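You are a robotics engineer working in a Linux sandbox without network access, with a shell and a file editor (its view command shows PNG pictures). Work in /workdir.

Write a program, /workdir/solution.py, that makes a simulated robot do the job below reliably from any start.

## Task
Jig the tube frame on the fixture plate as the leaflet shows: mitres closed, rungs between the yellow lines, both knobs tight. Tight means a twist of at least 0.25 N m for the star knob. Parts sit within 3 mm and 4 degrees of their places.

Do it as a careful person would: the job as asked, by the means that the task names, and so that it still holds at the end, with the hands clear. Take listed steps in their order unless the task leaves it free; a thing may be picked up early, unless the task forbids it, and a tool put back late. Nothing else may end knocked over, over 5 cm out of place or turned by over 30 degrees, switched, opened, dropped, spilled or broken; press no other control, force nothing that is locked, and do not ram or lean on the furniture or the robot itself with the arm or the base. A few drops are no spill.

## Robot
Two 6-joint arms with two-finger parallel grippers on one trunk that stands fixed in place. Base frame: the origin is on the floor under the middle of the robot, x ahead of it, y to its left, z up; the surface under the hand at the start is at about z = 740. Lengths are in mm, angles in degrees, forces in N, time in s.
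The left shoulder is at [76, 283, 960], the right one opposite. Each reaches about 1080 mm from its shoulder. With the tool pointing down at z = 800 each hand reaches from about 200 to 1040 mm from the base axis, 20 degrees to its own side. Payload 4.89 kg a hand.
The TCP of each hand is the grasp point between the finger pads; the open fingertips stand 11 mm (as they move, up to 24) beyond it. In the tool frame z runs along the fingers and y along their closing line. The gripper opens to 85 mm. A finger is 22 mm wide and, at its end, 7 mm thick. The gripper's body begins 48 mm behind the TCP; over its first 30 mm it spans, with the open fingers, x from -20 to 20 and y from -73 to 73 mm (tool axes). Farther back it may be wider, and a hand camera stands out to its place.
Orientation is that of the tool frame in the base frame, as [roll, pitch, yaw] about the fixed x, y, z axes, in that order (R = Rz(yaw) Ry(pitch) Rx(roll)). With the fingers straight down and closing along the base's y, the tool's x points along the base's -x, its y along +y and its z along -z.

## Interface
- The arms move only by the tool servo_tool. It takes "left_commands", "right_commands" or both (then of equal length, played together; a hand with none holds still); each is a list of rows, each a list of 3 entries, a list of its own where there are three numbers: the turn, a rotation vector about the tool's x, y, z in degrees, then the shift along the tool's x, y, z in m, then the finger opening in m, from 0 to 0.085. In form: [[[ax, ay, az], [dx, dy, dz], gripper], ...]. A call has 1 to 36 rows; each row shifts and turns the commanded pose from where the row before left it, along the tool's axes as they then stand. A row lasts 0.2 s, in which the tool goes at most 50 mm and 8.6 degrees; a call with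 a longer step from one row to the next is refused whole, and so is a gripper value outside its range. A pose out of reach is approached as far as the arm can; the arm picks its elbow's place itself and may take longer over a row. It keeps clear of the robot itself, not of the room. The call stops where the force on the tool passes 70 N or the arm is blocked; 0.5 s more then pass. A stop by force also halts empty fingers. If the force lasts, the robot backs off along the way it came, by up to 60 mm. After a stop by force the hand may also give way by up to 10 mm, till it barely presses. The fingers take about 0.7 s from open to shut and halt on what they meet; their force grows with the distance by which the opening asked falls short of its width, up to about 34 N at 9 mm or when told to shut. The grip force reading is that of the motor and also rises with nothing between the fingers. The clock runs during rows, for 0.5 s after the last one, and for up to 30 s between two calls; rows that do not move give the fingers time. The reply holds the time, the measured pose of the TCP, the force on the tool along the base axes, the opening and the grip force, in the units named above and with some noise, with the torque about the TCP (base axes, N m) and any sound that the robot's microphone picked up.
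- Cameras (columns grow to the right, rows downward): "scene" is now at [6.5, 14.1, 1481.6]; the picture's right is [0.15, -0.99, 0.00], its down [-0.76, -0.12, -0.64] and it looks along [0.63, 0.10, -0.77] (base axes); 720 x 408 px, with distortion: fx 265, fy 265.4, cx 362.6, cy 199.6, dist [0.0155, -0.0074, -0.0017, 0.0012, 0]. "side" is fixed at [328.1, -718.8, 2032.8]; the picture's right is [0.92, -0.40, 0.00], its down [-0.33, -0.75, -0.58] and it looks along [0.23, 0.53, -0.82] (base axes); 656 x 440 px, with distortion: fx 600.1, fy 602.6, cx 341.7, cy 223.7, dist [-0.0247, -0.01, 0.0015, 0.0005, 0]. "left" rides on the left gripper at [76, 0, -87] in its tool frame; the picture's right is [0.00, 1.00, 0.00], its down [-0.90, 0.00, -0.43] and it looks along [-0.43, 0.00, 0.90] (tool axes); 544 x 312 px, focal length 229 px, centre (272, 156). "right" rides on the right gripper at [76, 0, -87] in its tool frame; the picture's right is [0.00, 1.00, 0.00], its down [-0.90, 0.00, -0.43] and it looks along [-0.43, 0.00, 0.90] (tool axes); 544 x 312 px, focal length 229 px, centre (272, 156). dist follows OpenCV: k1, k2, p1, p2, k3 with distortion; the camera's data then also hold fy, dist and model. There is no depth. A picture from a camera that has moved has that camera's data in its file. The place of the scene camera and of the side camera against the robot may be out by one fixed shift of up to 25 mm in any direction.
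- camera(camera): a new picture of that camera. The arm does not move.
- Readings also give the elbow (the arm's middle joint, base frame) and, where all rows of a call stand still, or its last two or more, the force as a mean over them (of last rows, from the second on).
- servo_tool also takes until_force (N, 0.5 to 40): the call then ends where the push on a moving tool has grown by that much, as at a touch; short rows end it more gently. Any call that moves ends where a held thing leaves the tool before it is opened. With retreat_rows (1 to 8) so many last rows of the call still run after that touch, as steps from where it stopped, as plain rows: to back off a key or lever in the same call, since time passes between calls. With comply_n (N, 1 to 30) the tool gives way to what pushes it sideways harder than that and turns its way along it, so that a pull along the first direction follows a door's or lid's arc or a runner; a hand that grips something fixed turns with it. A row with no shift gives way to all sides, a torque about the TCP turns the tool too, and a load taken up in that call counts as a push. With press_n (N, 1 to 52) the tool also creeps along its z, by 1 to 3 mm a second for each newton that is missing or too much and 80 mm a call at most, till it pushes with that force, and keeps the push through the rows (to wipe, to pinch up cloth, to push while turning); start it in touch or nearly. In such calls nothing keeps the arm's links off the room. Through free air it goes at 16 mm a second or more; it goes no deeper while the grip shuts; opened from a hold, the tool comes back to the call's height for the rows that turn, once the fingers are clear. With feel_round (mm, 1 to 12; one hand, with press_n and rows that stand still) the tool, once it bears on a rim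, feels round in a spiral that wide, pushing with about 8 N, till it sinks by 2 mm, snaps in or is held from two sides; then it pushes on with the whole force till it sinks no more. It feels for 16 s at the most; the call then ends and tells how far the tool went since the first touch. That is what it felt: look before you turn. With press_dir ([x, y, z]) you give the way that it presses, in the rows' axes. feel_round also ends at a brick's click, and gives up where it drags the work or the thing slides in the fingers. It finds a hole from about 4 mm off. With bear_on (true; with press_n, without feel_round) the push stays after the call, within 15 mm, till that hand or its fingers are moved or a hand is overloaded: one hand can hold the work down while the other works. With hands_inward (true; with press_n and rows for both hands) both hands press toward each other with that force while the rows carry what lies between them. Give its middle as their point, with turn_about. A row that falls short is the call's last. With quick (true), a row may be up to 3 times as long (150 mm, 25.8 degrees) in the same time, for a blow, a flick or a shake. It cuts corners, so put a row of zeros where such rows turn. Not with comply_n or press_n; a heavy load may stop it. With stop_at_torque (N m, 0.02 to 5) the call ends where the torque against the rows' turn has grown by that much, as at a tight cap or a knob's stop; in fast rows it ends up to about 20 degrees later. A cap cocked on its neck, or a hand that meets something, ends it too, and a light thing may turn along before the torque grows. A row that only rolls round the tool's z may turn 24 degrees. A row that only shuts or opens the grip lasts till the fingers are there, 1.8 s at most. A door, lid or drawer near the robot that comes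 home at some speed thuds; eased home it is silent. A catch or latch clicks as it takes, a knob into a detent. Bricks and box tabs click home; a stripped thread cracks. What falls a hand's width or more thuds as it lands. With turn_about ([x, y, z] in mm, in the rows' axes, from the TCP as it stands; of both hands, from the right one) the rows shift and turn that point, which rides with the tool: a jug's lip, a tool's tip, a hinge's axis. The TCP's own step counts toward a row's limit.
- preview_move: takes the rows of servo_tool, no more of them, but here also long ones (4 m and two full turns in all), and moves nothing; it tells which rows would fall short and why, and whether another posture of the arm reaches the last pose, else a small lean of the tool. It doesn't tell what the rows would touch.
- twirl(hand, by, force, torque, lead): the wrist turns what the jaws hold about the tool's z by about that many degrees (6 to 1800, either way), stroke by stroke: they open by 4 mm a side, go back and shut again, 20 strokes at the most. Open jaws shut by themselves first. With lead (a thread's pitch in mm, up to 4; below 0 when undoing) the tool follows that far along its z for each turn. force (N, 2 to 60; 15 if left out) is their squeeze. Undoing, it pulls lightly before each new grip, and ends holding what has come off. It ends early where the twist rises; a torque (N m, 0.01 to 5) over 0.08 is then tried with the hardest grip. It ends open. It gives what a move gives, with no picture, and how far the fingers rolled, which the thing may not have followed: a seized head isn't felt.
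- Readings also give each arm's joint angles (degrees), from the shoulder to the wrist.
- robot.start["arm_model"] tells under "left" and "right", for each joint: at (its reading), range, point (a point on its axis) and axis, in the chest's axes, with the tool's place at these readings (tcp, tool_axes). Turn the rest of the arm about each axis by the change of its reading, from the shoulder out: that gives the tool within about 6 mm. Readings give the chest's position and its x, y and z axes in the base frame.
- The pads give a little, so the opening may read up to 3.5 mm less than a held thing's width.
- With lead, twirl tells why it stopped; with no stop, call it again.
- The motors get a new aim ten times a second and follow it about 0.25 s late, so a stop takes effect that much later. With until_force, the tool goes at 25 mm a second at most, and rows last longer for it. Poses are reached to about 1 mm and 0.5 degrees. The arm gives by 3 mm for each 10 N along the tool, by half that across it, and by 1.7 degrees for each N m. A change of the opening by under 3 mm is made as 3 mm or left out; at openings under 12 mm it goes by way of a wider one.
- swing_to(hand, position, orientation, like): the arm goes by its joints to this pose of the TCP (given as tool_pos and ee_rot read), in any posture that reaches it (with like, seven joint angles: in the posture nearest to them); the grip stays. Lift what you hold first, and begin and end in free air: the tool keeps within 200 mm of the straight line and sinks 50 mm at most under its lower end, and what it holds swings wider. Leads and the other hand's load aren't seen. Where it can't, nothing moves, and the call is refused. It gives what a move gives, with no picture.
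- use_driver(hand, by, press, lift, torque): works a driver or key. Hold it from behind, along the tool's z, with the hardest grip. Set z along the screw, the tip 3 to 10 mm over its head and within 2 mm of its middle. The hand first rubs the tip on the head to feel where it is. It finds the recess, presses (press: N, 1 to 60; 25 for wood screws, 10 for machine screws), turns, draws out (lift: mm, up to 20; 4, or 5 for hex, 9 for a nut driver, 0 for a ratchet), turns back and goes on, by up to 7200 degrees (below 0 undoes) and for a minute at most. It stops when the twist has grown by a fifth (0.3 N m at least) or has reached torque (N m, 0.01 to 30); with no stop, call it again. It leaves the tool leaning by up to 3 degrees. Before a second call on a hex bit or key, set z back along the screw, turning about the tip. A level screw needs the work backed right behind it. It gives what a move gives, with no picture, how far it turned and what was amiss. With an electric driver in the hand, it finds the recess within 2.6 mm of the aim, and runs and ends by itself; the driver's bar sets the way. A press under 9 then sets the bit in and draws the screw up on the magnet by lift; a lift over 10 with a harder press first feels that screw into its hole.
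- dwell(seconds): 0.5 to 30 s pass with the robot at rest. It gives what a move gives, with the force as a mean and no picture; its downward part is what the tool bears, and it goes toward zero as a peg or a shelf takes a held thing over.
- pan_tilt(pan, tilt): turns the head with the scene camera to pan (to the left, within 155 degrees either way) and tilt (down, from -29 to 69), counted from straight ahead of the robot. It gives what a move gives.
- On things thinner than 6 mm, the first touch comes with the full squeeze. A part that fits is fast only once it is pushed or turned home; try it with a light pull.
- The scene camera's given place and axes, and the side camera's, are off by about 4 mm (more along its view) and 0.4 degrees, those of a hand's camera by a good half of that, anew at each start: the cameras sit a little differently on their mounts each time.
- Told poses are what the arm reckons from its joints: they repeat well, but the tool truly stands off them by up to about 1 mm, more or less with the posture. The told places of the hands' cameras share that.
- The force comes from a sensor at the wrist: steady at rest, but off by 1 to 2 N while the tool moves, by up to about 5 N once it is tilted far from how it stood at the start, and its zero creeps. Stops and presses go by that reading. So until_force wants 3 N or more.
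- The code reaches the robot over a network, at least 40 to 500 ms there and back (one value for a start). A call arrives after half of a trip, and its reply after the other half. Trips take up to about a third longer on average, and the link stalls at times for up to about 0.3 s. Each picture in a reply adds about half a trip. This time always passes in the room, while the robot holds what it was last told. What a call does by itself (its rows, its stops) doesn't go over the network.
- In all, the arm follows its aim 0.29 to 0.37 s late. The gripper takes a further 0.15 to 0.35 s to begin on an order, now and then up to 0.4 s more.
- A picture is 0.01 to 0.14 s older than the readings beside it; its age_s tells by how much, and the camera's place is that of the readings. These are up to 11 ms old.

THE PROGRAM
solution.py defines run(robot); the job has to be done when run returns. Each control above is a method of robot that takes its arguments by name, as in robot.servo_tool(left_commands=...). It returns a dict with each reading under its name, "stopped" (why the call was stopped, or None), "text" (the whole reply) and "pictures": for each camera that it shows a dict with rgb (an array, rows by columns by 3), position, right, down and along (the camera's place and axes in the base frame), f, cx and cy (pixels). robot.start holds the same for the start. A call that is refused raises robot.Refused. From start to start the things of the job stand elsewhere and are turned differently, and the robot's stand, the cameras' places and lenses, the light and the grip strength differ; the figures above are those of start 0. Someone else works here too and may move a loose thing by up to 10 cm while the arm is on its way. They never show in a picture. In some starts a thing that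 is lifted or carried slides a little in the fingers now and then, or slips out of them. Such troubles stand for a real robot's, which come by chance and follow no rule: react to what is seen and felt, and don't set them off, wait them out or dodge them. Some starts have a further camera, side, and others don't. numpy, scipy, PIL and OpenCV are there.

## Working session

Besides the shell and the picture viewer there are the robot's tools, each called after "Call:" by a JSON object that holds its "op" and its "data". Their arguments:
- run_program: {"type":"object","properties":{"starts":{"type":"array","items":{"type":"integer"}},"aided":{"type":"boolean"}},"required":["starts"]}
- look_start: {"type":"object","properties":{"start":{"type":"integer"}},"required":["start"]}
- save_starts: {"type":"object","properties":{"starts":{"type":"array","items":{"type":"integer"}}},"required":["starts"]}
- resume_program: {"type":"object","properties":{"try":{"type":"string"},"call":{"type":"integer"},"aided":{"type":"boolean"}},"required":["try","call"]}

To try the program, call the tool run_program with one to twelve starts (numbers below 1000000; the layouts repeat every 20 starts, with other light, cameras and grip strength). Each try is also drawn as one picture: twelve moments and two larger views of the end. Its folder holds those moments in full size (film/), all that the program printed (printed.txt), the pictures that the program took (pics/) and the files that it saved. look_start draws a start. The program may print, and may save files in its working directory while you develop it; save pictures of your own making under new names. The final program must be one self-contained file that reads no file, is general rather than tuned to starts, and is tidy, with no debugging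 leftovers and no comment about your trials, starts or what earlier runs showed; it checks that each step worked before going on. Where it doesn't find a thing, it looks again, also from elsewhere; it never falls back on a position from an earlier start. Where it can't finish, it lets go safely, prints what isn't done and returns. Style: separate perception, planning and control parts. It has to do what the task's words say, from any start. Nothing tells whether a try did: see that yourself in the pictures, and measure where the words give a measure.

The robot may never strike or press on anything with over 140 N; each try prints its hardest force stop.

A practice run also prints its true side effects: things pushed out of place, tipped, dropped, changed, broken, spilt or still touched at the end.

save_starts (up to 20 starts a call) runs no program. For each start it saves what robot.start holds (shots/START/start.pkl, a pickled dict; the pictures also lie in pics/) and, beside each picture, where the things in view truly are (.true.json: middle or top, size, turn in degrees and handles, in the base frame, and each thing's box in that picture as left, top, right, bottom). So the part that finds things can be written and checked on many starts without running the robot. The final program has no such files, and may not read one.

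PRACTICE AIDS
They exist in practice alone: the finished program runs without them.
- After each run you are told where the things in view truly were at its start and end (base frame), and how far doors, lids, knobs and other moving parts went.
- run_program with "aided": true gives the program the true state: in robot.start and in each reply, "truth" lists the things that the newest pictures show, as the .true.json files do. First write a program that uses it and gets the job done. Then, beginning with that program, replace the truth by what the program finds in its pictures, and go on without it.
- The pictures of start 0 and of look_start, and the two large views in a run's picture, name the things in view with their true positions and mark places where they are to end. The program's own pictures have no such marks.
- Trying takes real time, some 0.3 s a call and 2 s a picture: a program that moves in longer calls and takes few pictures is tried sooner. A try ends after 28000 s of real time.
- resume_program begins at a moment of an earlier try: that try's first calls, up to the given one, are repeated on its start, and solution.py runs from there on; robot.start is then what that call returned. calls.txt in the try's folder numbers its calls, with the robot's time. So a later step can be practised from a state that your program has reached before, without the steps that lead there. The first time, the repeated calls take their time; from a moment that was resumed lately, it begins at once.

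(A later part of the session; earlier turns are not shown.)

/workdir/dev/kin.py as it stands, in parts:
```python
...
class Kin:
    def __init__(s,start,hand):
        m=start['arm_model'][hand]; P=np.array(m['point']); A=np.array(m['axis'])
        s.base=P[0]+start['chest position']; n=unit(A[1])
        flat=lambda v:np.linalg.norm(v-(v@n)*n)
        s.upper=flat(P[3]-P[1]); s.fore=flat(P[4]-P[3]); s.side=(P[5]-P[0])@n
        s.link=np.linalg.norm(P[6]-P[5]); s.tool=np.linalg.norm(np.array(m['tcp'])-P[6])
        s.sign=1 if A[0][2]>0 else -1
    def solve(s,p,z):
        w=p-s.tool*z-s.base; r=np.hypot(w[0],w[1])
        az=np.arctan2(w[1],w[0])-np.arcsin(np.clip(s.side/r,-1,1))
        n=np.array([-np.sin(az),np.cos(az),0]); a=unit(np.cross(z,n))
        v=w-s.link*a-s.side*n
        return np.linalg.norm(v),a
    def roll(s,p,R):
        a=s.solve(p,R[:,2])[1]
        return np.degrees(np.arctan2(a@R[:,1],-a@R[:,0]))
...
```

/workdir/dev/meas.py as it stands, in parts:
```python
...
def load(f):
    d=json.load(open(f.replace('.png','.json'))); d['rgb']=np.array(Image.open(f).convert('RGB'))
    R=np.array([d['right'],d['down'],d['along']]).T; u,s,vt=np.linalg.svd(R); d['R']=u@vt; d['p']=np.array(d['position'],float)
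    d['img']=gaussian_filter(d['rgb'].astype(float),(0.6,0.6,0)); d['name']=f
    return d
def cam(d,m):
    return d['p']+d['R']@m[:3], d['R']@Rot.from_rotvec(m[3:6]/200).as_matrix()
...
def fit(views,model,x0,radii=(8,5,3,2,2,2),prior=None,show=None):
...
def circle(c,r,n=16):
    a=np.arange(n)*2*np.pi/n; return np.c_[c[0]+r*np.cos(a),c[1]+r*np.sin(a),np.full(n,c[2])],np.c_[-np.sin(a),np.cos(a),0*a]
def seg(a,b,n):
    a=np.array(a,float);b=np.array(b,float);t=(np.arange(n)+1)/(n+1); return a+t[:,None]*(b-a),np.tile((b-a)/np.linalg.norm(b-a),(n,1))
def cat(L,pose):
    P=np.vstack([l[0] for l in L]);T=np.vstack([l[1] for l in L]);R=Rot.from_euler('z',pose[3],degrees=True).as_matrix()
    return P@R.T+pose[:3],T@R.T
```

View /workdir/pics/a.png

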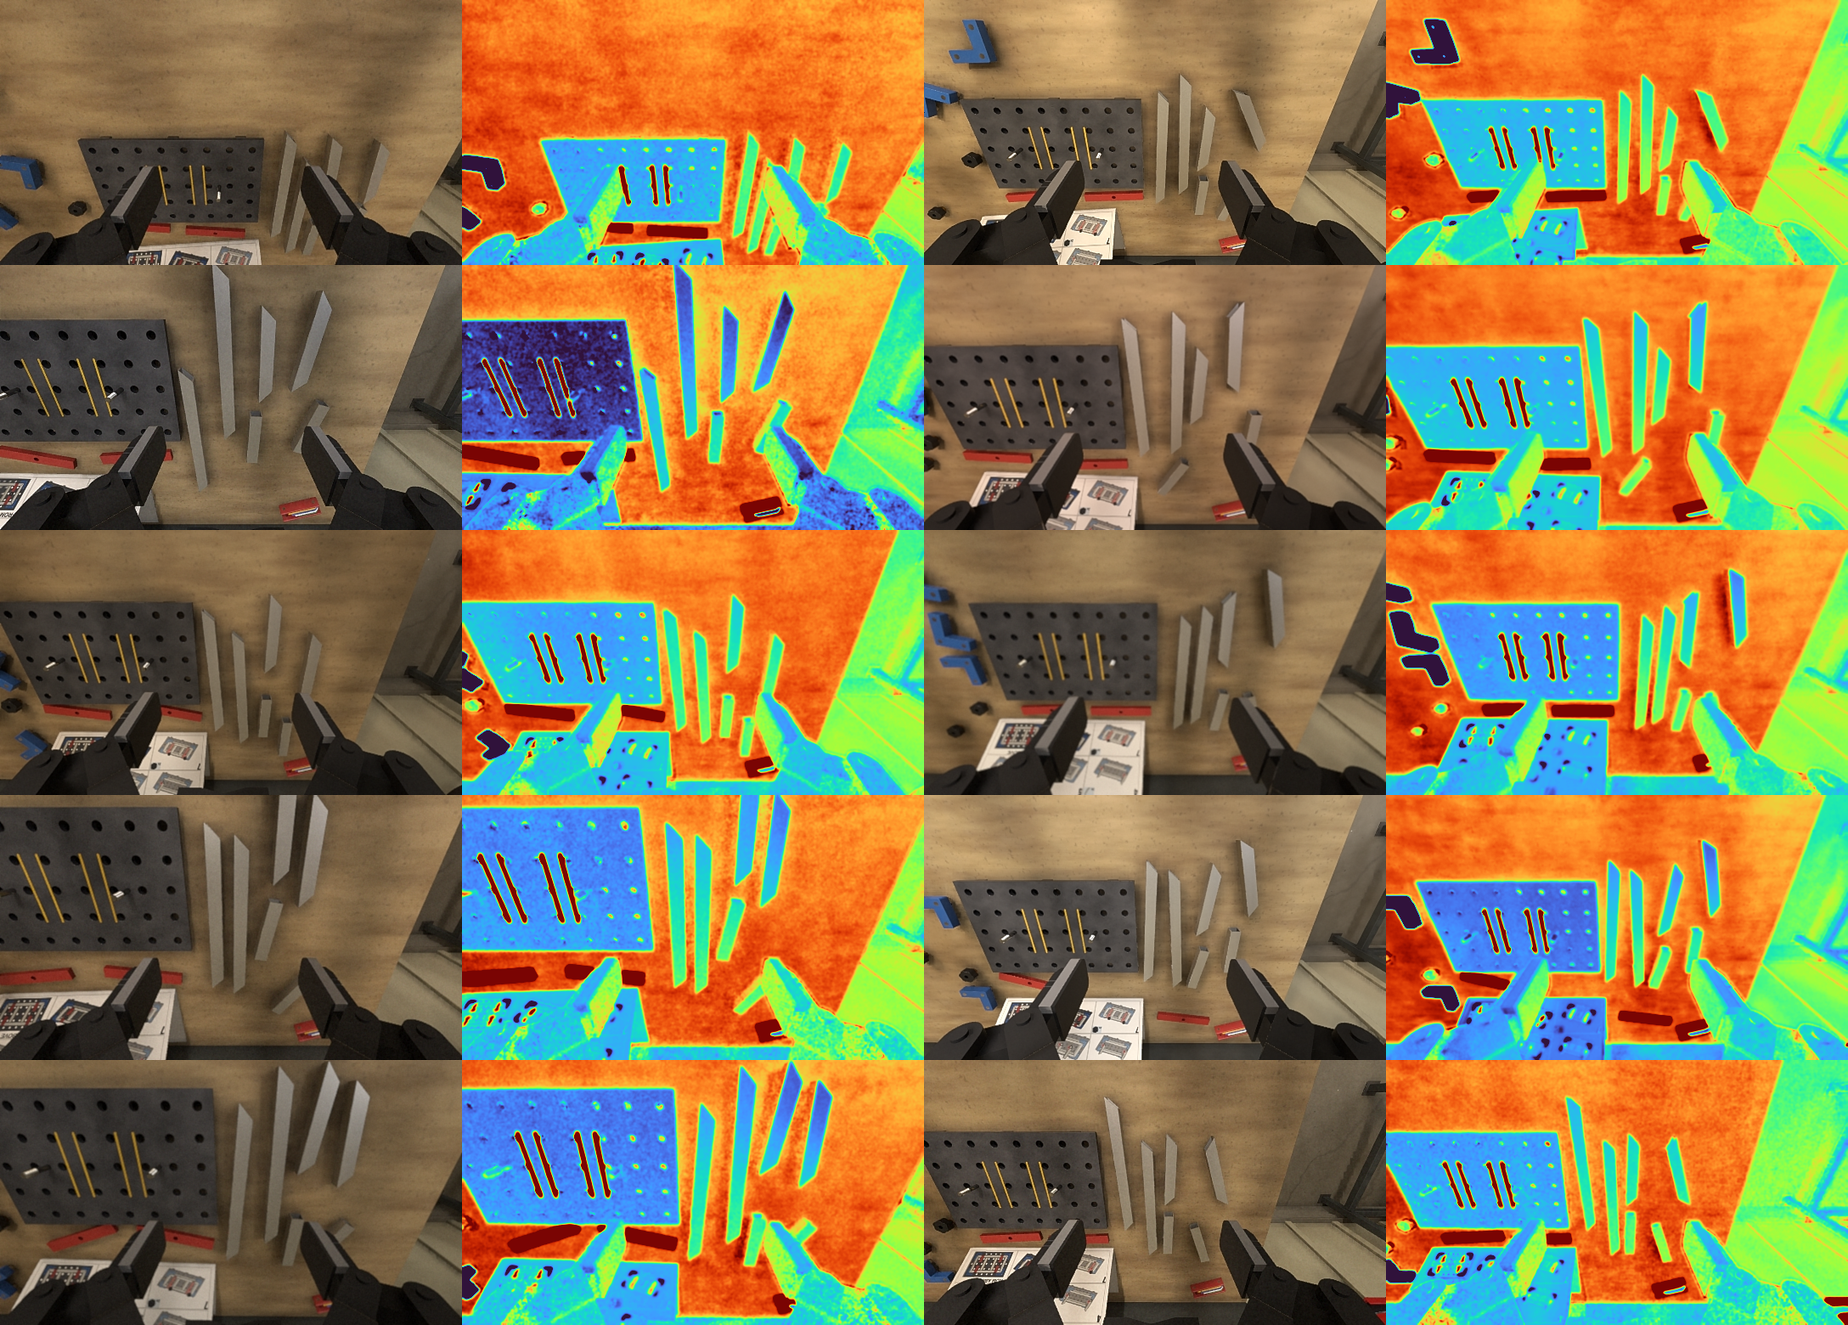

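```bash
cd /workdir; cat > dev/m3.py <<'E'
import sys; sys.path.insert(0,'dev')
from meas import *
np.set_printoptions(precision=2,suppress=True)
P='runs/004_start18/pics/'
mr=np.load('dev/m_right.npy'); m=mr[:7]
def back(d,m,u,v,z):
    p,R=cam(d,m); f=d['f']+m[6]; r=R@np.array([(u-271.5)/f,(v-155.5)/f,1]); return p+r*(z-p[2])/r[2]
def height(d,m,u,v,xy):
    p,R=cam(d,m); f=d['f']+m[6]; r=R@np.array([(u-271.5)/f,(v-155.5)/f,1]); t=(np.array(xy)-p[:2])@r[:2]/(r[:2]@r[:2]); return p+t*r
d=load(P+'025_right.png')
print('stud base',back(d,m,303.5-.5,121.9-.5,762),'top',height(d,m,309.1-.5,195-.5,(675.2,-100)),'thread start',height(d,m,305.5,105+385/8,(671.2,-100)))
print('stud w',back(d,m,270+210/8-.5,122,762),back(d,m,270+330/8-.5,122,762))
# knob
V=[load(P+'029_right.png')]+[load('runs/003_start18/pics/'+n+'_right.png') for n in ('036','038','034')]
def knob(x,i):
    a=np.arange(72)*2*np.pi/72; r=x[4]+x[5]*np.cos(6*a)+x[6]*np.cos(12*a); dr=-6*x[5]*np.sin(6*a)-12*x[6]*np.sin(12*a)
    Pp=np.c_[r*np.cos(a),r*np.sin(a),0*a]; T=np.c_[dr*np.cos(a)-r*np.sin(a),dr*np.sin(a)+r*np.cos(a),0*a]; T/=np.linalg.norm(T,axis=1)[:,None]
    return (m,)+cat([(Pp,T),circle((0,0,0),x[7],24)],x[:4])
for y in (-84,-54):
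  print('knob',fit(V[:3],knob,[835,-281,766,y,18.3,1.2,0,4.2],radii=(2,2,1.5,1.5),show='pics/a.png' if y==-84 else None))
d=V[0]; c=(840,-365)
print('head bottom',height(d,m,180+(870-560)/8-.5,145+150/8-.5,(840-17.5,-365)),'boss',back(d,m,180+(905-560)/8-.5,145+100/8-.5,740))
# bar
V=[load('runs/003_start18/pics/'+n+'_right.png') for n in ('038','031','024','022')]
def bar(x,i):
    W,H=x[4],x[5]; c=[(-W,-H,0),(W,-H,0),(W,H,0),(-W,H,0)]
    return (m,)+cat([seg(c[k],c[(k+1)%4],(30,8)[k%2]) for k in range(4)]+[circle((0,0,0),x[6],24)],x[:4])
print('bar',fit(V,bar,[855,-151,752,100,85,13,5.5],radii=(2,2,1.5,1.5)))
# left camera: plate + tubes together
V=[load(P+n+'_left.png') for n in ('043','046','048','051','053','056','058','061','063')]+[load('runs/003_start18/pics/'+n+'_left.png') for n in ('041','043')]
def plate(x,i):
    L=[circle((a,b,0),8) for a in range(-100,101,50) for b in range(75,176,50)]
    L+=[seg((-125,50,0),(-125,200,0),20),seg((125,50,0),(125,200,0),20)]
    return (np.r_[x[:6],m[6]],)+cat(L,x[6:10])
x=fit(V[4:7]+V[9:10],plate,np.r_[np.zeros(6),mr[7:11]],radii=(5,3,2,1.5),prior=lambda x:(x[6:]-mr[7:11])*10); ml=np.r_[x[:6],m[6]]; print(x)
def tube(x,i):
    A,B,H=x[4:7]; c=[(-B,-H,0),(B,-H,0),(A,H,0),(-A,H,0)]
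    mm=ml.copy(); mm[:3]+=x[7+3*i:10+3*i]
    return (mm,)+cat([seg(c[k],c[(k+1)%4],(24,12)[k%2]) for k in range(4)],x[:4])
for nm,ids,x0 in (('short',(0,1,2,3,9),[635,470,765,195,87,62,12.5]),('short',(2,3,4,9),[640,377,765,180,87,62,12.5]),('long',(4,5,6),[691,311,765,183,162,137,12.5]),('long',(4,5,6),[688,247,765,184,162,137,12.5]),('rung',(7,8,10,9),[812,376,765,1,62,62,12.5]),('rung',(7,8,10,9),[826,446,765,-10,62,62,12.5])):
    print(nm,fit([V[i] for i in ids],tube,np.r_[x0,np.zeros(3*len(ids))],radii=(3,2,1.5,1.5),prior=lambda x:np.r_[x[7:]*3,(x[2]-764.8)*20],show='pics/b.png' if x0[0]==635 else None)[:7])
E
time python3 dev/m3.py
```

```text
stud base [ 674.56 -100.05  762.  ] top [ 675.21 -100.04  808.72] thread start [ 671.3  -100.6   786.33]
stud w [ 675.17 -104.44  762.  ] [675.14 -95.21 762.  ]
n 171 med 0.149
knob [ 835.6  -280.44  765.37  -84.22   18.37    1.14   -0.04    5.12]
n 186 med 0.188
knob [ 835.62 -280.47  765.32  -54.36   18.4    -1.1    -0.03    5.14]
head bottom [ 822.8  -363.93  750.49] boss [ 831.19 -363.98  740.  ]
n 266 med 0.105
bar [ 855.62 -150.86  751.51  100.26   84.84   13.18    5.5 ]
n 401 med 0.192
[ -1.9    2.97   3.86   0.38   0.71  -0.25 675.21  -0.25 761.78   0.03]
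n 265 med 0.099
short [635.55 468.8  764.8  195.36  87.14  62.16  12.46]
n 149 med 0.063
short [640.87 376.63 764.8  180.11  87.01  62.45  12.3 ]
n 164 med 0.066
long [691.42 310.79 764.8  183.11 162.42 137.79  12.18]
n 157 med 0.073
long [687.67 246.55 764.8  184.09 162.08 137.84  12.08]
n 203 med 0.08
rung [812.13 375.88 764.8    1.11  62.24  62.26  12.22]
n 186 med 0.068
rung [826.12 445.84 764.8   -9.72  62.51  62.49  12.4 ]
real	0m6.933s
user	0m6.811s
sys	0m0.176s
```

```bash
cd /workdir; mkdir -p src; cat > src/1_geometry.py <<'E'
"""Jig the tube frame on the fixture plate, in the order of the leaflet.

Corner stops, long tubes, short tubes, rungs, clamp bars, star knobs. Every part
is located with a hand camera before it is gripped, measured in the fingers
against the plate's holes before it is lowered, and inspected after release.
Poses are 4 x 4 matrices in the base frame; lengths are mm, angles degrees.
"""
from collections import namedtuple
from functools import cached_property, lru_cache

import cv2
import numpy as np
from scipy.ndimage import map_coordinates
from scipy.optimize import least_squares
from scipy.spatial import ConvexHull
from scipy.spatial.transform import Rotation

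# =============================================================================
# Geometry: poses, solids and the shapes of the things
# =============================================================================

X, Y, Z = np.eye(3)
TABLE_Z = 740.0
HANDS = ("right", "left")
SIDE = {"left": 1, "right": -1}


def unit(vector):
    return vector / np.linalg.norm(vector)


def shift(x=0.0, y=0.0, z=0.0):
    pose = np.eye(4)
    pose[:3, 3] = x, y, z
    return pose


def turn(axis, degrees):
    pose = np.eye(4)
    pose[:3, :3] = cv2.Rodrigues(np.radians(degrees) * np.asarray(axis, float))[0]
    return pose


def flat_pose(x, y, z, yaw):
    return shift(x, y, z) @ turn(Z, yaw)


def twist_pose(twist):
    """The pose with shift twist[:3] and rotation vector twist[3:]."""
    return shift(*twist[:3]) @ turn(twist[3:], 1.0)


def pose_twist(pose):
    return np.r_[pose[:3, 3], Rotation.from_matrix(pose[:3, :3]).as_rotvec(degrees=True)]


def inverse(pose):
    result = np.eye(4)
    result[:3, :3] = pose[:3, :3].T
    result[:3, 3] = -pose[:3, 3] @ pose[:3, :3]
    return result


def apply(pose, points):
    return np.asarray(points, float) @ pose[:3, :3].T + pose[:3, 3]


def yaw_of(pose):
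    return np.degrees(np.arctan2(pose[1, 0], pose[0, 0]))


def tilt_of(pose):
    return np.degrees(np.arccos(np.clip(pose[2, 2], -1, 1)))


def raised(pose, height):
    return shift(z=height) @ pose


def rectangle(half_x, half_y):
    return np.array([(-half_x, -half_y), (half_x, -half_y), (half_x, half_y), (-half_x, half_y)], float)


def circle(x, y, radius, count):
    angle = np.arange(count) * 2 * np.pi / count
    return np.c_[x + radius * np.cos(angle), y + radius * np.sin(angle)]


def prism(outline, low, high):
    return np.array([(x, y, z) for x, y in outline for z in (low, high)], float)


class Solids:
    """A union of convex solids, each given by its planes (normal, offset)."""

    def __init__(self, blocks=()):
        self.blocks = list(blocks)

    @classmethod
    def around(cls, *corner_sets):
        return cls(np.unique(ConvexHull(corners).equations.round(6), axis=0) for corners in corner_sets)

    def __add__(self, other):
        return Solids(self.blocks + other.blocks)

    def moved(self, pose):
        back = inverse(pose)
        return Solids(block @ back for block in self.blocks)

    def grown(self, margin):
        return Solids(block - (0, 0, 0, margin) for block in self.blocks)

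    def _heights(self, points):
        planes = np.vstack(self.blocks)
        firsts = np.cumsum([0] + [len(block) for block in self.blocks[:-1]])
        return np.atleast_2d(points) @ planes[:, :3].T + planes[:, 3], firsts

    def distance(self, points):
        """A lower bound of each point's distance; negative inside."""
        if not self.blocks:
            return np.full(len(points), np.inf)
        heights, firsts = self._heights(points)
        return np.maximum.reduceat(heights, firsts, axis=1).min(axis=1)

    def hide(self, eye, points):
        """Which points lie behind or in a solid, as seen from the eye."""
        if not self.blocks or not len(points):
            return np.zeros(len(points), bool)
        near, firsts = self._heights(eye)
        far, _ = self._heights(points)
        crossing = near / np.where(near == far, 1e-9, near - far)
        enter = np.where(near > 0, np.where(far > 0, 2.0, crossing), 0.0)
        leave = np.where((near <= 0) & (far > 0), crossing, 1.0)
        return (np.maximum.reduceat(enter, firsts, axis=1) < np.minimum.reduceat(leave, firsts, axis=1)).any(axis=1)


def surface_points(corners, spacing):
    """Points spread over the surface of the corners' convex hull."""
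    points = []
    for triangle in corners[ConvexHull(corners).simplices]:
        count = int(np.linalg.norm(triangle - np.roll(triangle, 1, 0), axis=1).max() / spacing) + 1
        weights = [(i, j, count - i - j) for i in range(count + 1) for j in range(count + 1 - i)]
        points.append(np.array(weights) @ triangle / count)
    points = np.vstack(points)
    keep = np.unique(np.round(points / spacing), axis=0, return_index=True)[1]
    return np.vstack([corners, points[keep]])


class Shape:
    """An upright prism with its top face at z = 0, and the edges that a camera can see of it.

    Each edge sample has a point, a tangent and the normals of the two faces that
    meet there. Marks (holes, pin heads, painted lines) are edges within a face.
    """

    def __init__(self, name, tone, outline, depth, convex=None, extras=(), rings=(), lines=(),
                 spacing=2.5, turns=1, smooth=False):
        self.name, self.tone, self.depth, self.turns = name, tone, depth, turns
        self.outline = np.array(outline, float)
        self.pieces = [prism(piece, -depth, 0) for piece in convex or [outline]] + list(extras)
        self.solids = Solids.around(*self.pieces)
        self.corners = np.vstack(self.pieces)
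        self.height = -self.corners[:, 2].min()
        self.middle = (self.corners.min(axis=0) + self.corners.max(axis=0)) / 2
        self.radius = np.linalg.norm(self.corners - self.middle, axis=1).max()
        samples = self._body_edges(spacing, smooth) + self._marks(rings, lines, spacing)
        self.points, self.tangents, self.face_a, self.face_b, self.edge_ids = map(np.array, zip(*samples))
        self.is_mark = self.edge_ids < 0

    @cached_property
    def skin(self):
        return np.vstack([surface_points(piece, 6.0) for piece in self.pieces])

    @staticmethod
    def _along(start, end, spacing):
        length = np.linalg.norm(end - start)
        inset = min(2.0 / length, 0.5)
        count = max(1, int(round((length - 4) / min(spacing, length / 8))) + 1) if inset < 0.5 else 1
        return [(start + t * (end - start), (end - start) / length) for t in np.linspace(inset, 1 - inset, count)]

    def _body_edges(self, spacing, smooth):
        top = np.c_[self.outline, np.zeros(len(self.outline))]
        sides = [unit(np.cross(end - start, Z)) for start, end in zip(top, np.roll(top, -1, 0))]
        low, samples = -self.depth * Z, []
        for i, (start, end) in enumerate(zip(top, np.roll(top, -1, 0))):
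            edges = [(start, end, Z, sides[i]), (start + low, end + low, -Z, sides[i])]
            if not smooth:
                edges.append((start, start + low, sides[i - 1], sides[i]))
            for k, (a, b, face_a, face_b) in enumerate(edges):
                number = 3 * (i // 6 if smooth else i) + k
                samples += [(p, t, face_a, face_b, number) for p, t in self._along(a, b, spacing)]
        return samples

    def _marks(self, rings, lines, spacing):
        samples = []
        for x, y, radius in rings:
            for px, py in circle(0, 0, 1, 20):
                point = np.array([x + radius * px, y + radius * py, 0])
                samples.append((point, np.array([-py, px, 0]), Z, Z, -1))
        for start, end in lines:
            samples += [(p, t, Z, Z, -2) for p, t in self._along(np.array(start), np.array(end), spacing)]
        return samples


def mitred_tube(name, length):
    half = length / 2
    return Shape(name, "steel", [(25 - half, -12.5), (half - 25, -12.5), (half, 12.5), (-half, 12.5)], 25)


STOP_PINS = ((0, 0), (50, 0), (0, 50))
STUDS = ((0, -100), (0, 100))
STUD_HEIGHT = 47.0
RUNG_Y = 50.0
STAR = circle(0, 0, 1, 36) * (18.4 + 1.13 * np.cos(np.arange(36) * np.pi / 3))[:, None]

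STOP = Shape("corner stop", "blue", [(-12, -12), (62, -12), (62, 12), (12, 12), (12, 62), (-12, 62)], 20,
             convex=[rectangle(37, 12) + (25, 0), rectangle(12, 37) + (0, 25)],
             extras=[prism(circle(x, y, 7.5, 8), -31, -20) for x, y in STOP_PINS],
             rings=[(x, y, 5) for x, y in STOP_PINS])
LONG = mitred_tube("long tube", 324.5)
SHORT = mitred_tube("short tube", 174.4)
RUNG = Shape("rung", "steel", rectangle(62.25, 12.5), 25, turns=2)
BAR = Shape("clamp bar", "red", rectangle(85, 13), 12, rings=[(0, 0, 5.5)], turns=2)
KNOB = Shape("star knob", "black", STAR, 16, convex=[STAR[::6]], extras=[prism(circle(0, 0, 10, 8), -26, -16)],
             rings=[(0, 0, 5.1)], turns=6, smooth=True)
PLATE = Shape("fixture plate", "plate", rectangle(125, 200), 12, spacing=6.0, turns=2,
              extras=[prism(rectangle(115, 190), -22, -12)],
              rings=[(x, y, 8) for x in range(-100, 101, 50) for y in range(-175, 176, 50)],
              lines=[((-60, side * RUNG_Y + offset, 0), (60, side * RUNG_Y + offset, 0))
                     for side in (-1, 1) for offset in (-16.5, -13.1, 13.1, 16.5)])
STUD_SOLIDS = Solids.around(*[prism(circle(x, y, 5.4, 8), 0, STUD_HEIGHT) for x, y in STUDS])
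LEAFLET_SOLID = Solids.around(np.array([(x, y, z) for x, z in ((0, 0), (130, 267), (193, 0)) for y in (-211, 211)]))
PART_COUNTS = {STOP: 4, LONG: 2, SHORT: 2, RUNG: 2, BAR: 2, KNOB: 2}

HAND_DOWN = np.diag([-1.0, 1.0, -1.0, 1.0])
CAMERA_IN_TOOL = np.array([76.0, 0.0, -87.0])


def tip_reach(opening):
    """How far the fingertips stand beyond the TCP at this opening."""
    return np.sqrt(57.0 ** 2 - (opening / 2 - 4.9) ** 2) - 32.4


def finger_pieces(opening):
    pad, tip = opening / 2, tip_reach(opening)
    profiles = (
        (11.0, [(pad, tip), (pad + 7.5, tip), (pad + 10, tip - 12), (pad + 10, tip - 38), (pad, tip - 38)]),
        (14.0, [(pad + 2, tip - 35), (pad + 21, tip - 34), (pad + 31, tip - 42), (68, -72), (66, -90), (14, -90)]),
        (20.0, [(pad + 1, tip - 40), (pad + 15, tip - 40), (21, -85), (6, -85)]))
    return [np.array([(x, side * y, z) for y, z in profile for x in (-half, half)])
            for side in (-1, 1) for half, profile in profiles]


@lru_cache(maxsize=None)
def finger_solids(opening):
    return Solids.around(*finger_pieces(opening))


@lru_cache(maxsize=None)
def hand_skin(opening):
    """Points on the fingers, the gripper's body, the camera and the wrist, in the tool frame."""
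    body = [prism(circle(0, 0, 44, 10), -290, -62), prism(rectangle(82, 25) + (19, 0), -125, -68)]
    return np.vstack([surface_points(piece, 5.0) for piece in finger_pieces(opening)]
                     + [surface_points(piece, 14.0) for piece in body])


def hand_pose(point, yaw, pitch=0.0, roll=0.0):
    """A tool pose with the camera looking toward yaw; pitch swings the fingers that way."""
    return shift(*point) @ turn(Z, yaw) @ turn(Y, -pitch) @ turn(X, roll) @ HAND_DOWN


def camera_pose(point, yaw, pitch=0.0):
    """The tool pose that puts the hand's camera at this point."""
    return hand_pose(point, yaw, pitch) @ shift(*-CAMERA_IN_TOOL)


E
cat > src/2_perception.py <<'E'
# =============================================================================
# Perception: pictures, finding things in them and measuring their poses
# =============================================================================

Fit = namedtuple("Fit", "pose support seen")
Matches = namedtuple("Matches", "points normals pixels offsets edge_ids searched")

ON_SURFACE = (30, 30, 0.05, 0.02, 0.02, 20)
UNCONSTRAINED = (30, 30, 15, 15, 15, 20)
ARM_ERROR = (0.8, 0.8, 0.8, 0.08, 0.08, 0.08)


def ramp(values, zero, one):
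    return np.clip((values - zero) / (one - zero), 0, 1)


class View:
    """One picture with its camera, and maps of how much each pixel looks like each material."""

    def __init__(self, picture, tool=None, opening=85.0, wood=None):
        axes = np.stack([picture[name] for name in ("right", "down", "along")], axis=1)
        self.told_pose = shift(*picture["position"])
        self.told_pose[:3, :3] = Rotation.from_matrix(axes).as_matrix()
        self.told_focal = np.array([picture["f"], picture.get("fy", picture["f"])], float)
        self.centre = np.array([picture["cx"], picture["cy"]]) - 0.5
        self.distortion = picture.get("dist")
        self.rgb, self.tool = np.asarray(picture["rgb"]), tool
        self.fingers = Solids() if tool is None else finger_solids(round(opening)).moved(tool)
        self.wood = self._wood_colour(wood)
        self.correct(np.zeros(7))

    def correct(self, mount):
        """Apply the camera's calibration: a twist of its mount and a change of focal length."""
        self.pose = self.told_pose @ twist_pose(mount[:6])
        self.focal = self.told_focal + mount[6]
        self.eye = self.pose[:3, 3]

    def project(self, points):
        local = (points - self.eye) @ self.pose[:3, :3]
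        plane = local[:, :2] / np.maximum(local[:, 2:], 1.0)
        if self.distortion is not None:
            k1, k2, p1, p2, k3 = self.distortion
            x, y = np.clip(plane, -2, 2).T
            r2 = x * x + y * y
            scale = 1 + r2 * (k1 + r2 * (k2 + r2 * k3))
            plane = np.c_[x * scale + 2 * p1 * x * y + p2 * (r2 + 2 * x * x),
                          y * scale + p1 * (r2 + 2 * y * y) + 2 * p2 * x * y]
        return plane * self.focal + self.centre

    def shows(self, points, border=4):
        pixels = self.project(points)
        limit = np.array(self.rgb.shape[1::-1]) - 1 - border
        ahead = (points - self.eye) @ self.pose[:3, 2] > 20
        return ahead & (pixels >= border).all(axis=1) & (pixels <= limit).all(axis=1)

    def sample(self, image, pixels):
        where = [pixels[..., 1], pixels[..., 0]]
        if image.ndim == 2:
            return map_coordinates(image, where, order=1, mode="nearest")
        return np.stack([map_coordinates(image[..., c], where, order=1, mode="nearest") for c in range(3)], -1)

    @cached_property
    def colour(self):
        return cv2.GaussianBlur(self.rgb.astype(np.float32), (0, 0), 0.6)

    @cached_property
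    def _logs(self):
        """Warmth (red over blue), redness (red over green) and brightness, as logarithms."""
        red, green, blue = np.moveaxis(np.log(cv2.GaussianBlur(self.rgb.astype(np.float32), (0, 0), 0.9) + 6), 2, 0)
        return np.stack([red - blue, red - green, (red + green + blue) / 3], -1)

    def _wood_colour(self, known):
        warmth, redness, brightness = np.moveaxis(self._logs, 2, 0)
        wood = (warmth > 0.35) & (warmth < 1.2) & (redness > 0.1) & (redness < 0.5) & (brightness > 4.0)
        if known is not None:
            wood &= np.abs(warmth - known[0]) < 0.15
        if wood.mean() < 0.1:
            return np.array([0.6, 0.22, 4.7]) if known is None else known
        return np.median(self._logs[wood], axis=0)

    @cached_property
    def tones(self):
        warmth, redness, brightness = np.moveaxis(self._logs - self.wood.astype(np.float32), 2, 0)
        blue = ramp(warmth, -0.6, -1.0)
        grey = ramp(warmth, -0.08, -0.26) * (1 - blue)
        nearby = cv2.medianBlur(np.uint8(np.clip(brightness[::4, ::4] * 60 + 160, 0, 255)), 31)
        contrast = brightness - (cv2.resize(nearby, brightness.shape[::-1]).astype(np.float32) - 160) / 60
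        return {"blue": blue,
                "red": ramp(redness, 0.25, 0.7),
                "steel": grey * ramp(brightness, -0.6, -0.3),
                "plate": grey * ramp(brightness, 0.25, -0.15),
                "paper": grey * ramp(brightness, 0.1, 0.35),
                "black": ramp(np.minimum(contrast, brightness + 0.2), -0.4, -0.9) * ramp(redness, 0.4, 0.2) * (1 - blue),
                "wood": ramp(np.abs(warmth - 0.05), 0.3, 0.15) * ramp(brightness, -0.9, -0.6)}


def edge_choice(view, shape, pose, coarse):
    """The edge samples to look for, and for each the direction that leads out of the part."""
    eye = apply(inverse(pose), view.eye)
    rays = eye - shape.points
    rays /= np.linalg.norm(rays, axis=1, keepdims=True)
    facing_a, facing_b = (shape.face_a * rays).sum(1), (shape.face_b * rays).sum(1)
    up_a, up_b = shape.face_a @ pose[2, :3] > 0.8, shape.face_b @ pose[2, :3] > 0.8
    on_top = (up_a != up_b) & (np.where(up_a, facing_a, facing_b) > 0.1)
    sideways = np.where(up_a[:, None], shape.face_b, shape.face_a)
    if shape.tone == "steel":
        return on_top, sideways
    silhouette = facing_a * facing_b < 0
    if coarse:
        return silhouette, shape.face_a + shape.face_b
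    pixels_deep = shape.depth * view.focal[0] / np.linalg.norm(eye - shape.points, axis=1)
    front = np.maximum(facing_a, facing_b)
    distinct = np.where(silhouette, front, np.minimum(facing_a, facing_b)) * pixels_deep > 3
    return distinct | (shape.is_mark & (facing_a > 0.25)), shape.face_a + shape.face_b


def match_edges(view, shape, pose, others, reach, coarse):
    """Search across each visible edge sample, up to reach pixels, for the edge in the picture."""
    chosen, outward = edge_choice(view, shape, pose, coarse)
    points = apply(pose, shape.points)
    chosen = chosen & view.shows(points)
    blockers = shape.solids.grown(-0.4).moved(pose) + others + view.fingers.grown(1.0)
    chosen[chosen] = ~blockers.hide(view.eye, points[chosen])
    points, outward = points[chosen], outward[chosen] @ pose[:3, :3].T
    pixels = view.project(points)
    along = view.project(points + 0.1 * shape.tangents[chosen] @ pose[:3, :3].T) - pixels
    along /= np.linalg.norm(along, axis=1, keepdims=True) + 1e-12
    normals = along[:, ::-1] * (1, -1)
    normals *= np.where(((view.project(points + 0.1 * outward) - pixels) * normals).sum(1) < 0, -1, 1)[:, None]
    steps = np.arange(-reach - 1, reach + 1.01, 0.5)
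    grid = (pixels[:, None, None] + steps[:, None, None] * normals[:, None, None]
            + np.array([-1, 0, 1])[:, None] * along[:, None, None])
    if coarse:
        profile = view.sample(view.tones[shape.tone], grid).mean(axis=2)
        slope, least = profile[:, :-2] - profile[:, 2:], 0.06
    elif shape.tone == "steel":
        profile = view.sample(view.colour[..., 2] - 0.25 * view.colour[..., 0], grid).mean(axis=2)
        slope, least = profile[:, :-2] - profile[:, 2:], 2.0
    else:
        profile = view.sample(view.colour, grid).mean(axis=2)
        slope, least = np.linalg.norm(profile[:, :-2] - profile[:, 2:], axis=2), 4.0
    steps = steps[2:-2]
    before, here, after = slope[:, :-2], slope[:, 1:-1], slope[:, 2:]
    strength = np.where((here >= before) & (here >= after) & (here > least), here, 0)
    best = np.argmax(strength * np.exp(-0.8 * (steps / reach) ** 2), axis=1)
    row = np.arange(len(best))
    found = strength[row, best] > 0
    before, here, after = before[row, best], here[row, best], after[row, best]
    offsets = steps[best] + 0.25 * (before - after) / np.minimum(before - 2 * here + after, -1e-6)
    return Matches(shape.points[chosen][found], normals[found], (pixels + offsets[:, None] * normals)[found],
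                   offsets[found], shape.edge_ids[chosen][found], shape.edge_ids[chosen])


def solve_pose(pose, prior, frame, spread, views, matches, scale):
    """Robust Gauss-Newton steps on the edge distances; spread weighs twists in frame from the prior pose."""
    stiffness = 1 / np.array(spread, float) ** 2
    for _ in range(3):
        hessian = np.diag(stiffness)
        gradient = stiffness * pose_twist(inverse(frame) @ pose @ inverse(prior) @ frame)
        for view, match in zip(views, matches):
            points = apply(pose, match.points)
            errors = ((view.project(points) - match.pixels) * match.normals).sum(1)
            local = (points - view.eye) @ view.pose[:3, :3]
            pull = match.normals * view.focal / local[:, 2:]
            pull = np.c_[pull, -(pull * local[:, :2]).sum(1) / local[:, 2]] @ view.pose[:3, :3].T @ frame[:3, :3]
            rows = np.c_[pull, np.radians(np.cross(apply(inverse(frame), points), pull))]
            weights = 1 / (1 + (errors / scale) ** 2)
            hessian += rows.T @ (rows * weights[:, None])
            gradient += rows.T @ (errors * weights)
        pose = frame @ twist_pose(-np.linalg.solve(hessian, gradient)) @ inverse(frame) @ pose
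    return pose


def fit_shape(shape, pose, views, others, spread, frame=None, coarse=(), fine=(2.5, 2, 2)):
    """Refine a pose on the edges in the views: first on the material's outline, then on fine edges."""
    frame = shift(*apply(pose, shape.middle)) if frame is None else frame
    prior = pose
    for reach, is_coarse in [(r, True) for r in coarse] + [(r, False) for r in fine]:
        matches = [match_edges(view, shape, pose, others, reach, is_coarse) for view in views]
        pose = solve_pose(pose, prior, frame, spread, views, matches, max(0.5, reach / 4))
    matches = [match_edges(view, shape, pose, others, 2, False) for view in views]
    searched = np.concatenate([match.searched for match in matches])
    hits = np.concatenate([match.edge_ids[np.abs(match.offsets) < 1.0] for match in matches])
    shares = [(hits == number).sum() / (searched == number).sum() for number in np.unique(searched)
              if (searched == number).sum() >= 4]
    return Fit(pose, float(np.mean(shares)) if shares else 0.0, len(searched))


class TopMap:
    """The views' evidence for one material, projected onto a level plane."""

    def __init__(self, views, tone, height, centre, reach, hidden=Solids(), cell=2.0):
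        self.cell, self.origin = cell, np.asarray(centre[:2], float) - reach
        count = int(2 * reach / cell) + 1
        grid = np.mgrid[:count, :count][::-1].reshape(2, -1).T * cell + self.origin
        points = np.c_[grid, np.full(len(grid), height)]
        rough = points.reshape(count, count, 3)[::3, ::3]
        total, weight = np.zeros(len(grid)), np.zeros(len(grid))
        for view in views:
            covered = (hidden + view.fingers.grown(2.0)).hide(view.eye, rough.reshape(-1, 3)).reshape(rough.shape[:2])
            covered = np.kron(covered, np.ones((3, 3), bool))[:count, :count].ravel()
            seen = view.shows(points) & ~covered
            share = (300 / np.linalg.norm(points[seen] - view.eye, axis=1)) ** 4
            total[seen] += share * view.sample(view.tones[tone], view.project(points[seen]))
            weight[seen] += share
        self.seen = (weight > 0).reshape(count, count)
        self.value = (total / np.maximum(weight, 1e-12)).reshape(count, count).astype(np.float32)

    def _pixels(self, polygon, origin):
        return [np.int32(np.round((polygon - origin) / self.cell * 16))]

    def erase(self, polygon):
        cv2.fillPoly(self.value, self._pixels(polygon, self.origin), 0, shift=4)

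    def mean(self, polygon):
        mask = cv2.fillPoly(np.zeros(self.value.shape, np.uint8), self._pixels(polygon, self.origin), 1, shift=4)
        return float(self.value[mask > 0].mean()) if mask.any() else 0.0

    def peaks(self, polygon, yaws, count, least, surround=None, ring=8.0):
        """The best (score, x, y, yaw) for a polygon that is full of the material, with none around it."""
        rows, columns = np.nonzero(self.value > 0.3)
        if not len(rows):
            return []
        half = int((np.linalg.norm(polygon if surround is None else surround, axis=1).max() + ring) / self.cell) + 2
        top, left = max(rows.min() - 15, 0), max(columns.min() - 15, 0)
        value = self.value[top:rows.max() + 16, left:columns.max() + 16]
        best, best_yaw = np.zeros_like(value), np.zeros_like(value)
        blank, origin = np.zeros((2 * half + 1,) * 2, np.uint8), -half * self.cell
        disc = cv2.getStructuringElement(cv2.MORPH_ELLIPSE, (2 * int(ring / self.cell) + 1,) * 2)
        for yaw in yaws:
            spin = turn(Z, yaw)[:2, :2].T
            inside = cv2.fillPoly(blank.copy(), self._pixels(polygon @ spin, origin), 1, shift=4)
            outer = (cv2.dilate(inside, disc) if surround is None
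                     else cv2.fillPoly(inside.copy(), self._pixels(surround @ spin, origin), 1, shift=4))
            kernel = inside / inside.sum() - (outer - inside) / (outer - inside).sum()
            score = cv2.filter2D(value, -1, kernel.astype(np.float32), borderType=cv2.BORDER_CONSTANT)
            best_yaw[score > best] = yaw
            best = np.maximum(best, score)
        rows, columns = np.nonzero((best == cv2.dilate(best, np.ones((9, 9)))) & (best > least))
        found = [(float(best[r, c]), *(self.origin + self.cell * np.array([c + left, r + top])), float(best_yaw[r, c]))
                 for r, c in zip(rows, columns)]
        return sorted(found, reverse=True)[:count]


def footprint(shape, pose):
    return apply(pose, np.c_[shape.outline, np.zeros(len(shape.outline))])[:, :2]


def find_upright(shape, views, surface, centre, reach, others, count):
    """Up to count things of this shape that stand on the surface within reach of the centre."""
    height = surface + shape.height
    top = TopMap(views, shape.tone, height, centre, reach + shape.radius, others)
    yaws = np.arange(0, 360 / shape.turns, np.clip(np.degrees(5 / shape.radius), 2, 10))
    middle, fits = shape.middle[:2], []
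    for _, x, y, yaw in top.peaks(shape.outline - middle, yaws, count + 4, 0.3):
        pose = flat_pose(x, y, height, yaw) @ shift(*-middle)
        if top.mean(footprint(shape, pose)) < 0.5:
            continue
        fit = fit_shape(shape, pose, views, others, ON_SURFACE, coarse=(8, 5, 3))
        if fit.support > 0.6 and fit.seen > 30 and top.mean(footprint(shape, fit.pose)) > 0.6:
            fits.append(fit)
            top.erase(footprint(shape, fit.pose))
    return sorted(fits, key=lambda fit: -fit.support)[:count]


def guess_plate(views, centre, reach):
    """The plate's rough pose from its dark rectangle, or None."""
    top = TopMap(views, "plate", TABLE_Z + PLATE.height, centre, reach, cell=5.0)
    peaks = top.peaks(PLATE.outline, np.arange(-90, 90, 2), 1, 0.35, ring=20)
    return flat_pose(*peaks[0][1:3], TABLE_Z + PLATE.height, peaks[0][3]) if peaks else None


def register_plate(view, plate, others, spread=ARM_ERROR, fine=(3, 2, 2)):
    """The plate's pose as this one picture has it."""
    return fit_shape(PLATE, plate, [view], others + STUD_SOLIDS.grown(1.0).moved(plate), spread, view.pose, fine=fine)


def calibrate(views, plate):
    """A hand camera's mount and the plate's pose, from pictures of the plate at several hand turns."""
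    studs = STUD_SOLIDS.grown(1.0).moved(plate)
    seen = [register_plate(view, plate, Solids(), (4, 4, 4, 0.5, 0.5, 0.5), (8, 5, 3, 2)).pose for view in views]
    matches = [match_edges(view, PLATE, pose, studs, 2, False) for view, pose in zip(views, seen)]

    def errors(values):
        pose = plate @ flat_pose(*values[7:])
        distances = []
        for view, match in zip(views, matches):
            view.correct(values[:7])
            distances.append(((view.project(apply(pose, match.points)) - match.pixels) * match.normals).sum(1))
        distances = np.concatenate(distances)
        distances /= (1 + (distances / 0.6) ** 2) ** 0.25
        return np.r_[distances, values / (3, 3, 3, 0.4, 0.4, 0.4, 0.7, 30, 30, 0.5, 10)]

    values = least_squares(errors, np.zeros(11), x_scale="jac").x
    spread = np.median(np.abs(errors(values)))
    return values[:7], plate @ flat_pose(*values[7:]), spread


def find_leaflet(views, plate):
    """The pose of the middle of the leaflet's foot, its x pointing away from the plate; or None."""
    top = TopMap(views, "paper", TABLE_Z + 2, apply(plate, (280, 0, 0)), 420, PLATE.solids.moved(plate), cell=3.0)
    yaws = yaw_of(plate) + np.arange(-25, 25.1, 1.0)
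    peaks = top.peaks(rectangle(5, 210) + (5, 0), yaws, 1, 0.3, surround=rectangle(12, 225) - (2, 0))
    return flat_pose(*peaks[0][1:3], TABLE_Z, peaks[0][3]) if peaks else None


E
```

```text
(no output)
```

```bash
cd /workdir; cat > src/3_planning.py <<'E'
# =============================================================================
# Planning: reach, clearance, grasps and routes
# =============================================================================


class Kinematics:
    """Reach and wrist roll of one arm, from the joint model that the robot gives."""

    def __init__(self, start, hand):
        model = start["arm_model"][hand]
        points, axes = np.array(model["point"]), np.array(model["axis"])
        across = unit(axes[1])
        self.base = points[0] + start["chest position"]
        self.span = sum(np.linalg.norm(np.cross(points[b] - points[a], across)) for a, b in ((1, 3), (3, 4)))
        self.offset = (points[5] - points[0]) @ across
        self.link = abs((points[6] - points[5]) @ axes[5])
        self.tool = abs((np.array(model["tcp"]) - points[5]) @ axes[6])

    def _wrist(self, point, direction):
        """The distance from shoulder to wrist, and the axis of the last joint but one."""
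        wrist = point - self.tool * direction - self.base
        bearing = np.arctan2(wrist[1], wrist[0]) - np.arcsin(np.clip(self.offset / np.hypot(*wrist[:2]), -1, 1))
        across = np.array([-np.sin(bearing), np.cos(bearing), 0])
        axis = unit(np.cross(direction, across))
        return np.linalg.norm(wrist - self.link * axis - self.offset * across), axis

    def stretch(self, pose):
        return self._wrist(pose[:3, 3], pose[:3, 2])[0]

    def roll(self, pose):
        axis = self._wrist(pose[:3, 3], pose[:3, 2])[1]
        return np.degrees(np.arctan2(axis @ pose[:3, 1], -axis @ pose[:3, 0]))

    def reaches(self, pose, spare=0.0):
        return 230 < self.stretch(pose) < self.span - 7 - spare and abs(self.roll(pose)) < 170 - spare / 2

    def between(self, start, goal, count):
        """Poses along a straight line that turn the wrist the way its joint allows."""
        first, last, poses = self.roll(start), self.roll(goal), []
        for t in np.arange(1, count + 1) / count:
            point = (1 - t) * start[:3, 3] + t * goal[:3, 3]
            direction = unit((1 - t) * start[:3, 2] + t * goal[:3, 2])
            side = turn(direction, first + t * (last - first))[:3, :3] @ -self._wrist(point, direction)[1]
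            pose = shift(*point)
            pose[:3, :3] = np.stack([side, np.cross(direction, side), direction], axis=1)
            poses.append(pose)
        return poses

    def line(self, start, goal, step, angle=8.2):
        """The line from start to goal in steps of at most this length and angle."""
        count = max(1, int(np.ceil(np.linalg.norm(goal[:3, 3] - start[:3, 3]) / step)))
        while True:
            poses = self.between(start, goal, count)
            widest = max(np.linalg.norm(pose_twist(inverse(a) @ b)[3:]) for a, b in zip([start] + poses, poses))
            if widest <= angle:
                return poses
            count = max(count + 1, int(np.ceil(count * widest / angle)))


E
cat > src/4_control.py <<'E'
# =============================================================================
# Control: one arm with its gripper and camera
# =============================================================================

MAX_ROWS = 36
FULL_OPENING = 85.0


class Arm:
    """Moves one arm by absolute poses and keeps its latest readings."""

    def __init__(self, robot, hand):
        self.robot, self.hand = robot, hand
        self.kinematics = Kinematics(robot.start, hand)
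        self.mount, self.wood = np.zeros(7), None
        self.opening = FULL_OPENING
        self.read(robot.start)
        self.command = self.pose

    def read(self, reply):
        self.pose = shift(*reply[self.hand + "_tool_pos"])
        self.pose[:3, :3] = Rotation.from_euler("xyz", reply[self.hand + "_ee_rot"], degrees=True).as_matrix()
        self.width = reply[self.hand + "_width"]
        self.force = np.array(reply[self.hand + "_force"], float)
        self.torque = np.array(reply[self.hand + "_wrist_torque"], float)
        self.stopped, self.text = reply["stopped"], reply["text"]

    def play(self, poses, **options):
        """Send one row for each pose. Returns whether all of them ran."""
        for first in range(0, len(poses), MAX_ROWS):
            rows = []
            for pose in poses[first:first + MAX_ROWS]:
                twist = pose_twist(inverse(self.command) @ pose).round(5)
                rows.append([twist[3:].tolist(), (twist[:3] / 1000).tolist(), self.opening / 1000])
                self.command = pose
            self.read(self.robot.servo_tool(**{self.hand + "_commands": rows}, **options))
            if self.stopped:
                self.command = self.pose
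                return False
        return True

    def move(self, *goals, step=45.0, rest=0, **options):
        """Go through the goals on straight lines, then stand still for some rows."""
        poses = [self.command]
        for goal in goals:
            poses += self.kinematics.line(poses[-1], goal, step)
        return self.play(poses[1:] + poses[-1:] * rest, **options)

    def set_opening(self, opening):
        self.opening = opening
        return self.play([self.command])

    def look(self):
        reply = self.robot.camera(camera=self.hand)
        if self.hand + "_tool_pos" in reply:
            self.read(reply)
        view = View(reply["pictures"][self.hand], self.pose, self.width, self.wood)
        view.correct(self.mount)
        self.wood = view.wood
        return view


E
cat > dev/rec.py <<'E'


# ---- development only
import pickle as _pickle, time as _time
class _Rec:
    def __init__(s, robot):
        s.r = robot; s.start = robot.start; s.Refused = robot.Refused; s.n = 0; s.last = dict(robot.start); s.shots = []
    def __getattr__(s, name):
        def call(**kw):
            rep = getattr(s.r, name)(**kw); s.n += 1
            s.last.update({k: v for k, v in rep.items() if k != 'pictures'})
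            if name == 'camera':
                d = {k: v for k, v in s.last.items() if k not in ('pictures', 'arm_model', 'text')}
                d.update(call=s.n, camera=kw['camera'], picture=rep['pictures'][kw['camera']], note=_note[0], truth=rep.get('truth'))
                s.shots.append(d)
            elif rep.get('stopped') and 'as much as was asked' not in rep['stopped']:
                print('   [%d] %s stopped: %s' % (s.n, name, rep['stopped'][:150]))
            for line in rep['text'].split('\n'):
                if 'sound' in line or 'heard' in line or 'short' in line: print('   [%d] %s' % (s.n, line[:200]))
            return rep
        return call
_note = [None]
_run = run
def run(robot):
    global _rec
    np.set_printoptions(precision=2, suppress=True, linewidth=200)
    _rec = _Rec(robot)
    try:
        _run(_rec)
    finally:
        _pickle.dump({'start': robot.start, 'shots': _rec.shots}, open('shots.pkl', 'wb'))
E
cat > dev/t_survey.py <<'E'
def run(robot):
    arms = {h: Arm(robot, h) for h in HANDS}
    for h, a in arms.items():
        a.move(hand_pose((420, SIDE[h] * 480, 1050), 0))
    scene = View(robot.camera(camera="scene")["pictures"]["scene"])
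    plate = guess_plate([scene], (700, 0), 500)
    print(plate[:3, 3], yaw_of(plate))
    for h, a in arms.items():
        s = SIDE[h]
        for point, yaw, pitch in (((-60, s * 40, 310), 0, -8), ((-40, s * 130, 220), -s * 80, 0), ((-190, s * 60, 170), 0, 15), ((-60, -s * 10, 230), s * 80, -15),
                                  ((110, s * 120, 300), 0, 0), ((60, s * 330, 320), -s * 90, -12), ((40, s * 520, 320), -s * 90, -12), ((-170, s * 330, 320), 0, -12), ((140, s * 380, 320), 0, -5)):
            pose = camera_pose(apply(plate, point), yaw, pitch)
            print(h, point, a.kinematics.reaches(pose), end=' ')
            while not a.kinematics.reaches(pose):
                pose = shift(*(10 * unit((a.kinematics.base - pose[:3, 3]) * (1, 1, 0)))) @ pose
            a.move(pose, rest=1)
            print(pose_twist(inverse(pose) @ a.pose))
            a.look()
        a.move(hand_pose((420, s * 480, 1050), 0))
E
cat src/[1-4]*.py dev/t_survey.py dev/rec.py > solution.py; python3 -c "
import time;t=time.time()
import solution as S,pickle;print(time.time()-t)
for s in range(20):
    st=pickle.load(open(f'shots/{s}/start.pkl','rb'));t=time.time()
    v=S.View(st['pictures']['scene']);p=S.guess_plate([v],(700,0),500);print(s,None if p is None else (p[:2,3],S.yaw_of(p).round()),round(time.time()-t,2))
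"
```

```text
0.7976658344268799
0 (array([685.,  50.]), np.float64(0.0)) 0.29
1 (array([765.,  50.]), np.float64(0.0)) 0.26
2 (array([685., 105.]), np.float64(0.0)) 0.26
3 (array([790.,  55.]), np.float64(0.0)) 0.25
4 (array([ 685., -105.]), np.float64(0.0)) 0.25
5 (array([665.,  95.]), np.float64(0.0)) 0.23
6 (array([740., -55.]), np.float64(0.0)) 0.23
7 (array([ 685., -100.]), np.float64(0.0)) 0.23
8 (array([730.,  45.]), np.float64(0.0)) 0.23
9 (array([685., -10.]), np.float64(0.0)) 0.23
10 (array([750., 105.]), np.float64(0.0)) 0.23
11 (array([670.,  45.]), np.float64(0.0)) 0.23
12 (array([725., -50.]), np.float64(0.0)) 0.23
13 (array([690.,   0.]), np.float64(0.0)) 0.24
14 (array([675., 110.]), np.float64(0.0)) 0.24
15 (array([785.,  50.]), np.float64(-2.0)) 0.26
16 (array([815.,  20.]), np.float64(0.0)) 0.26
17 (array([700., -10.]), np.float64(0.0)) 0.25
18 (array([675.,  -5.]), np.float64(0.0)) 0.23
19 (array([725., -35.]), np.float64(0.0)) 0.22
```

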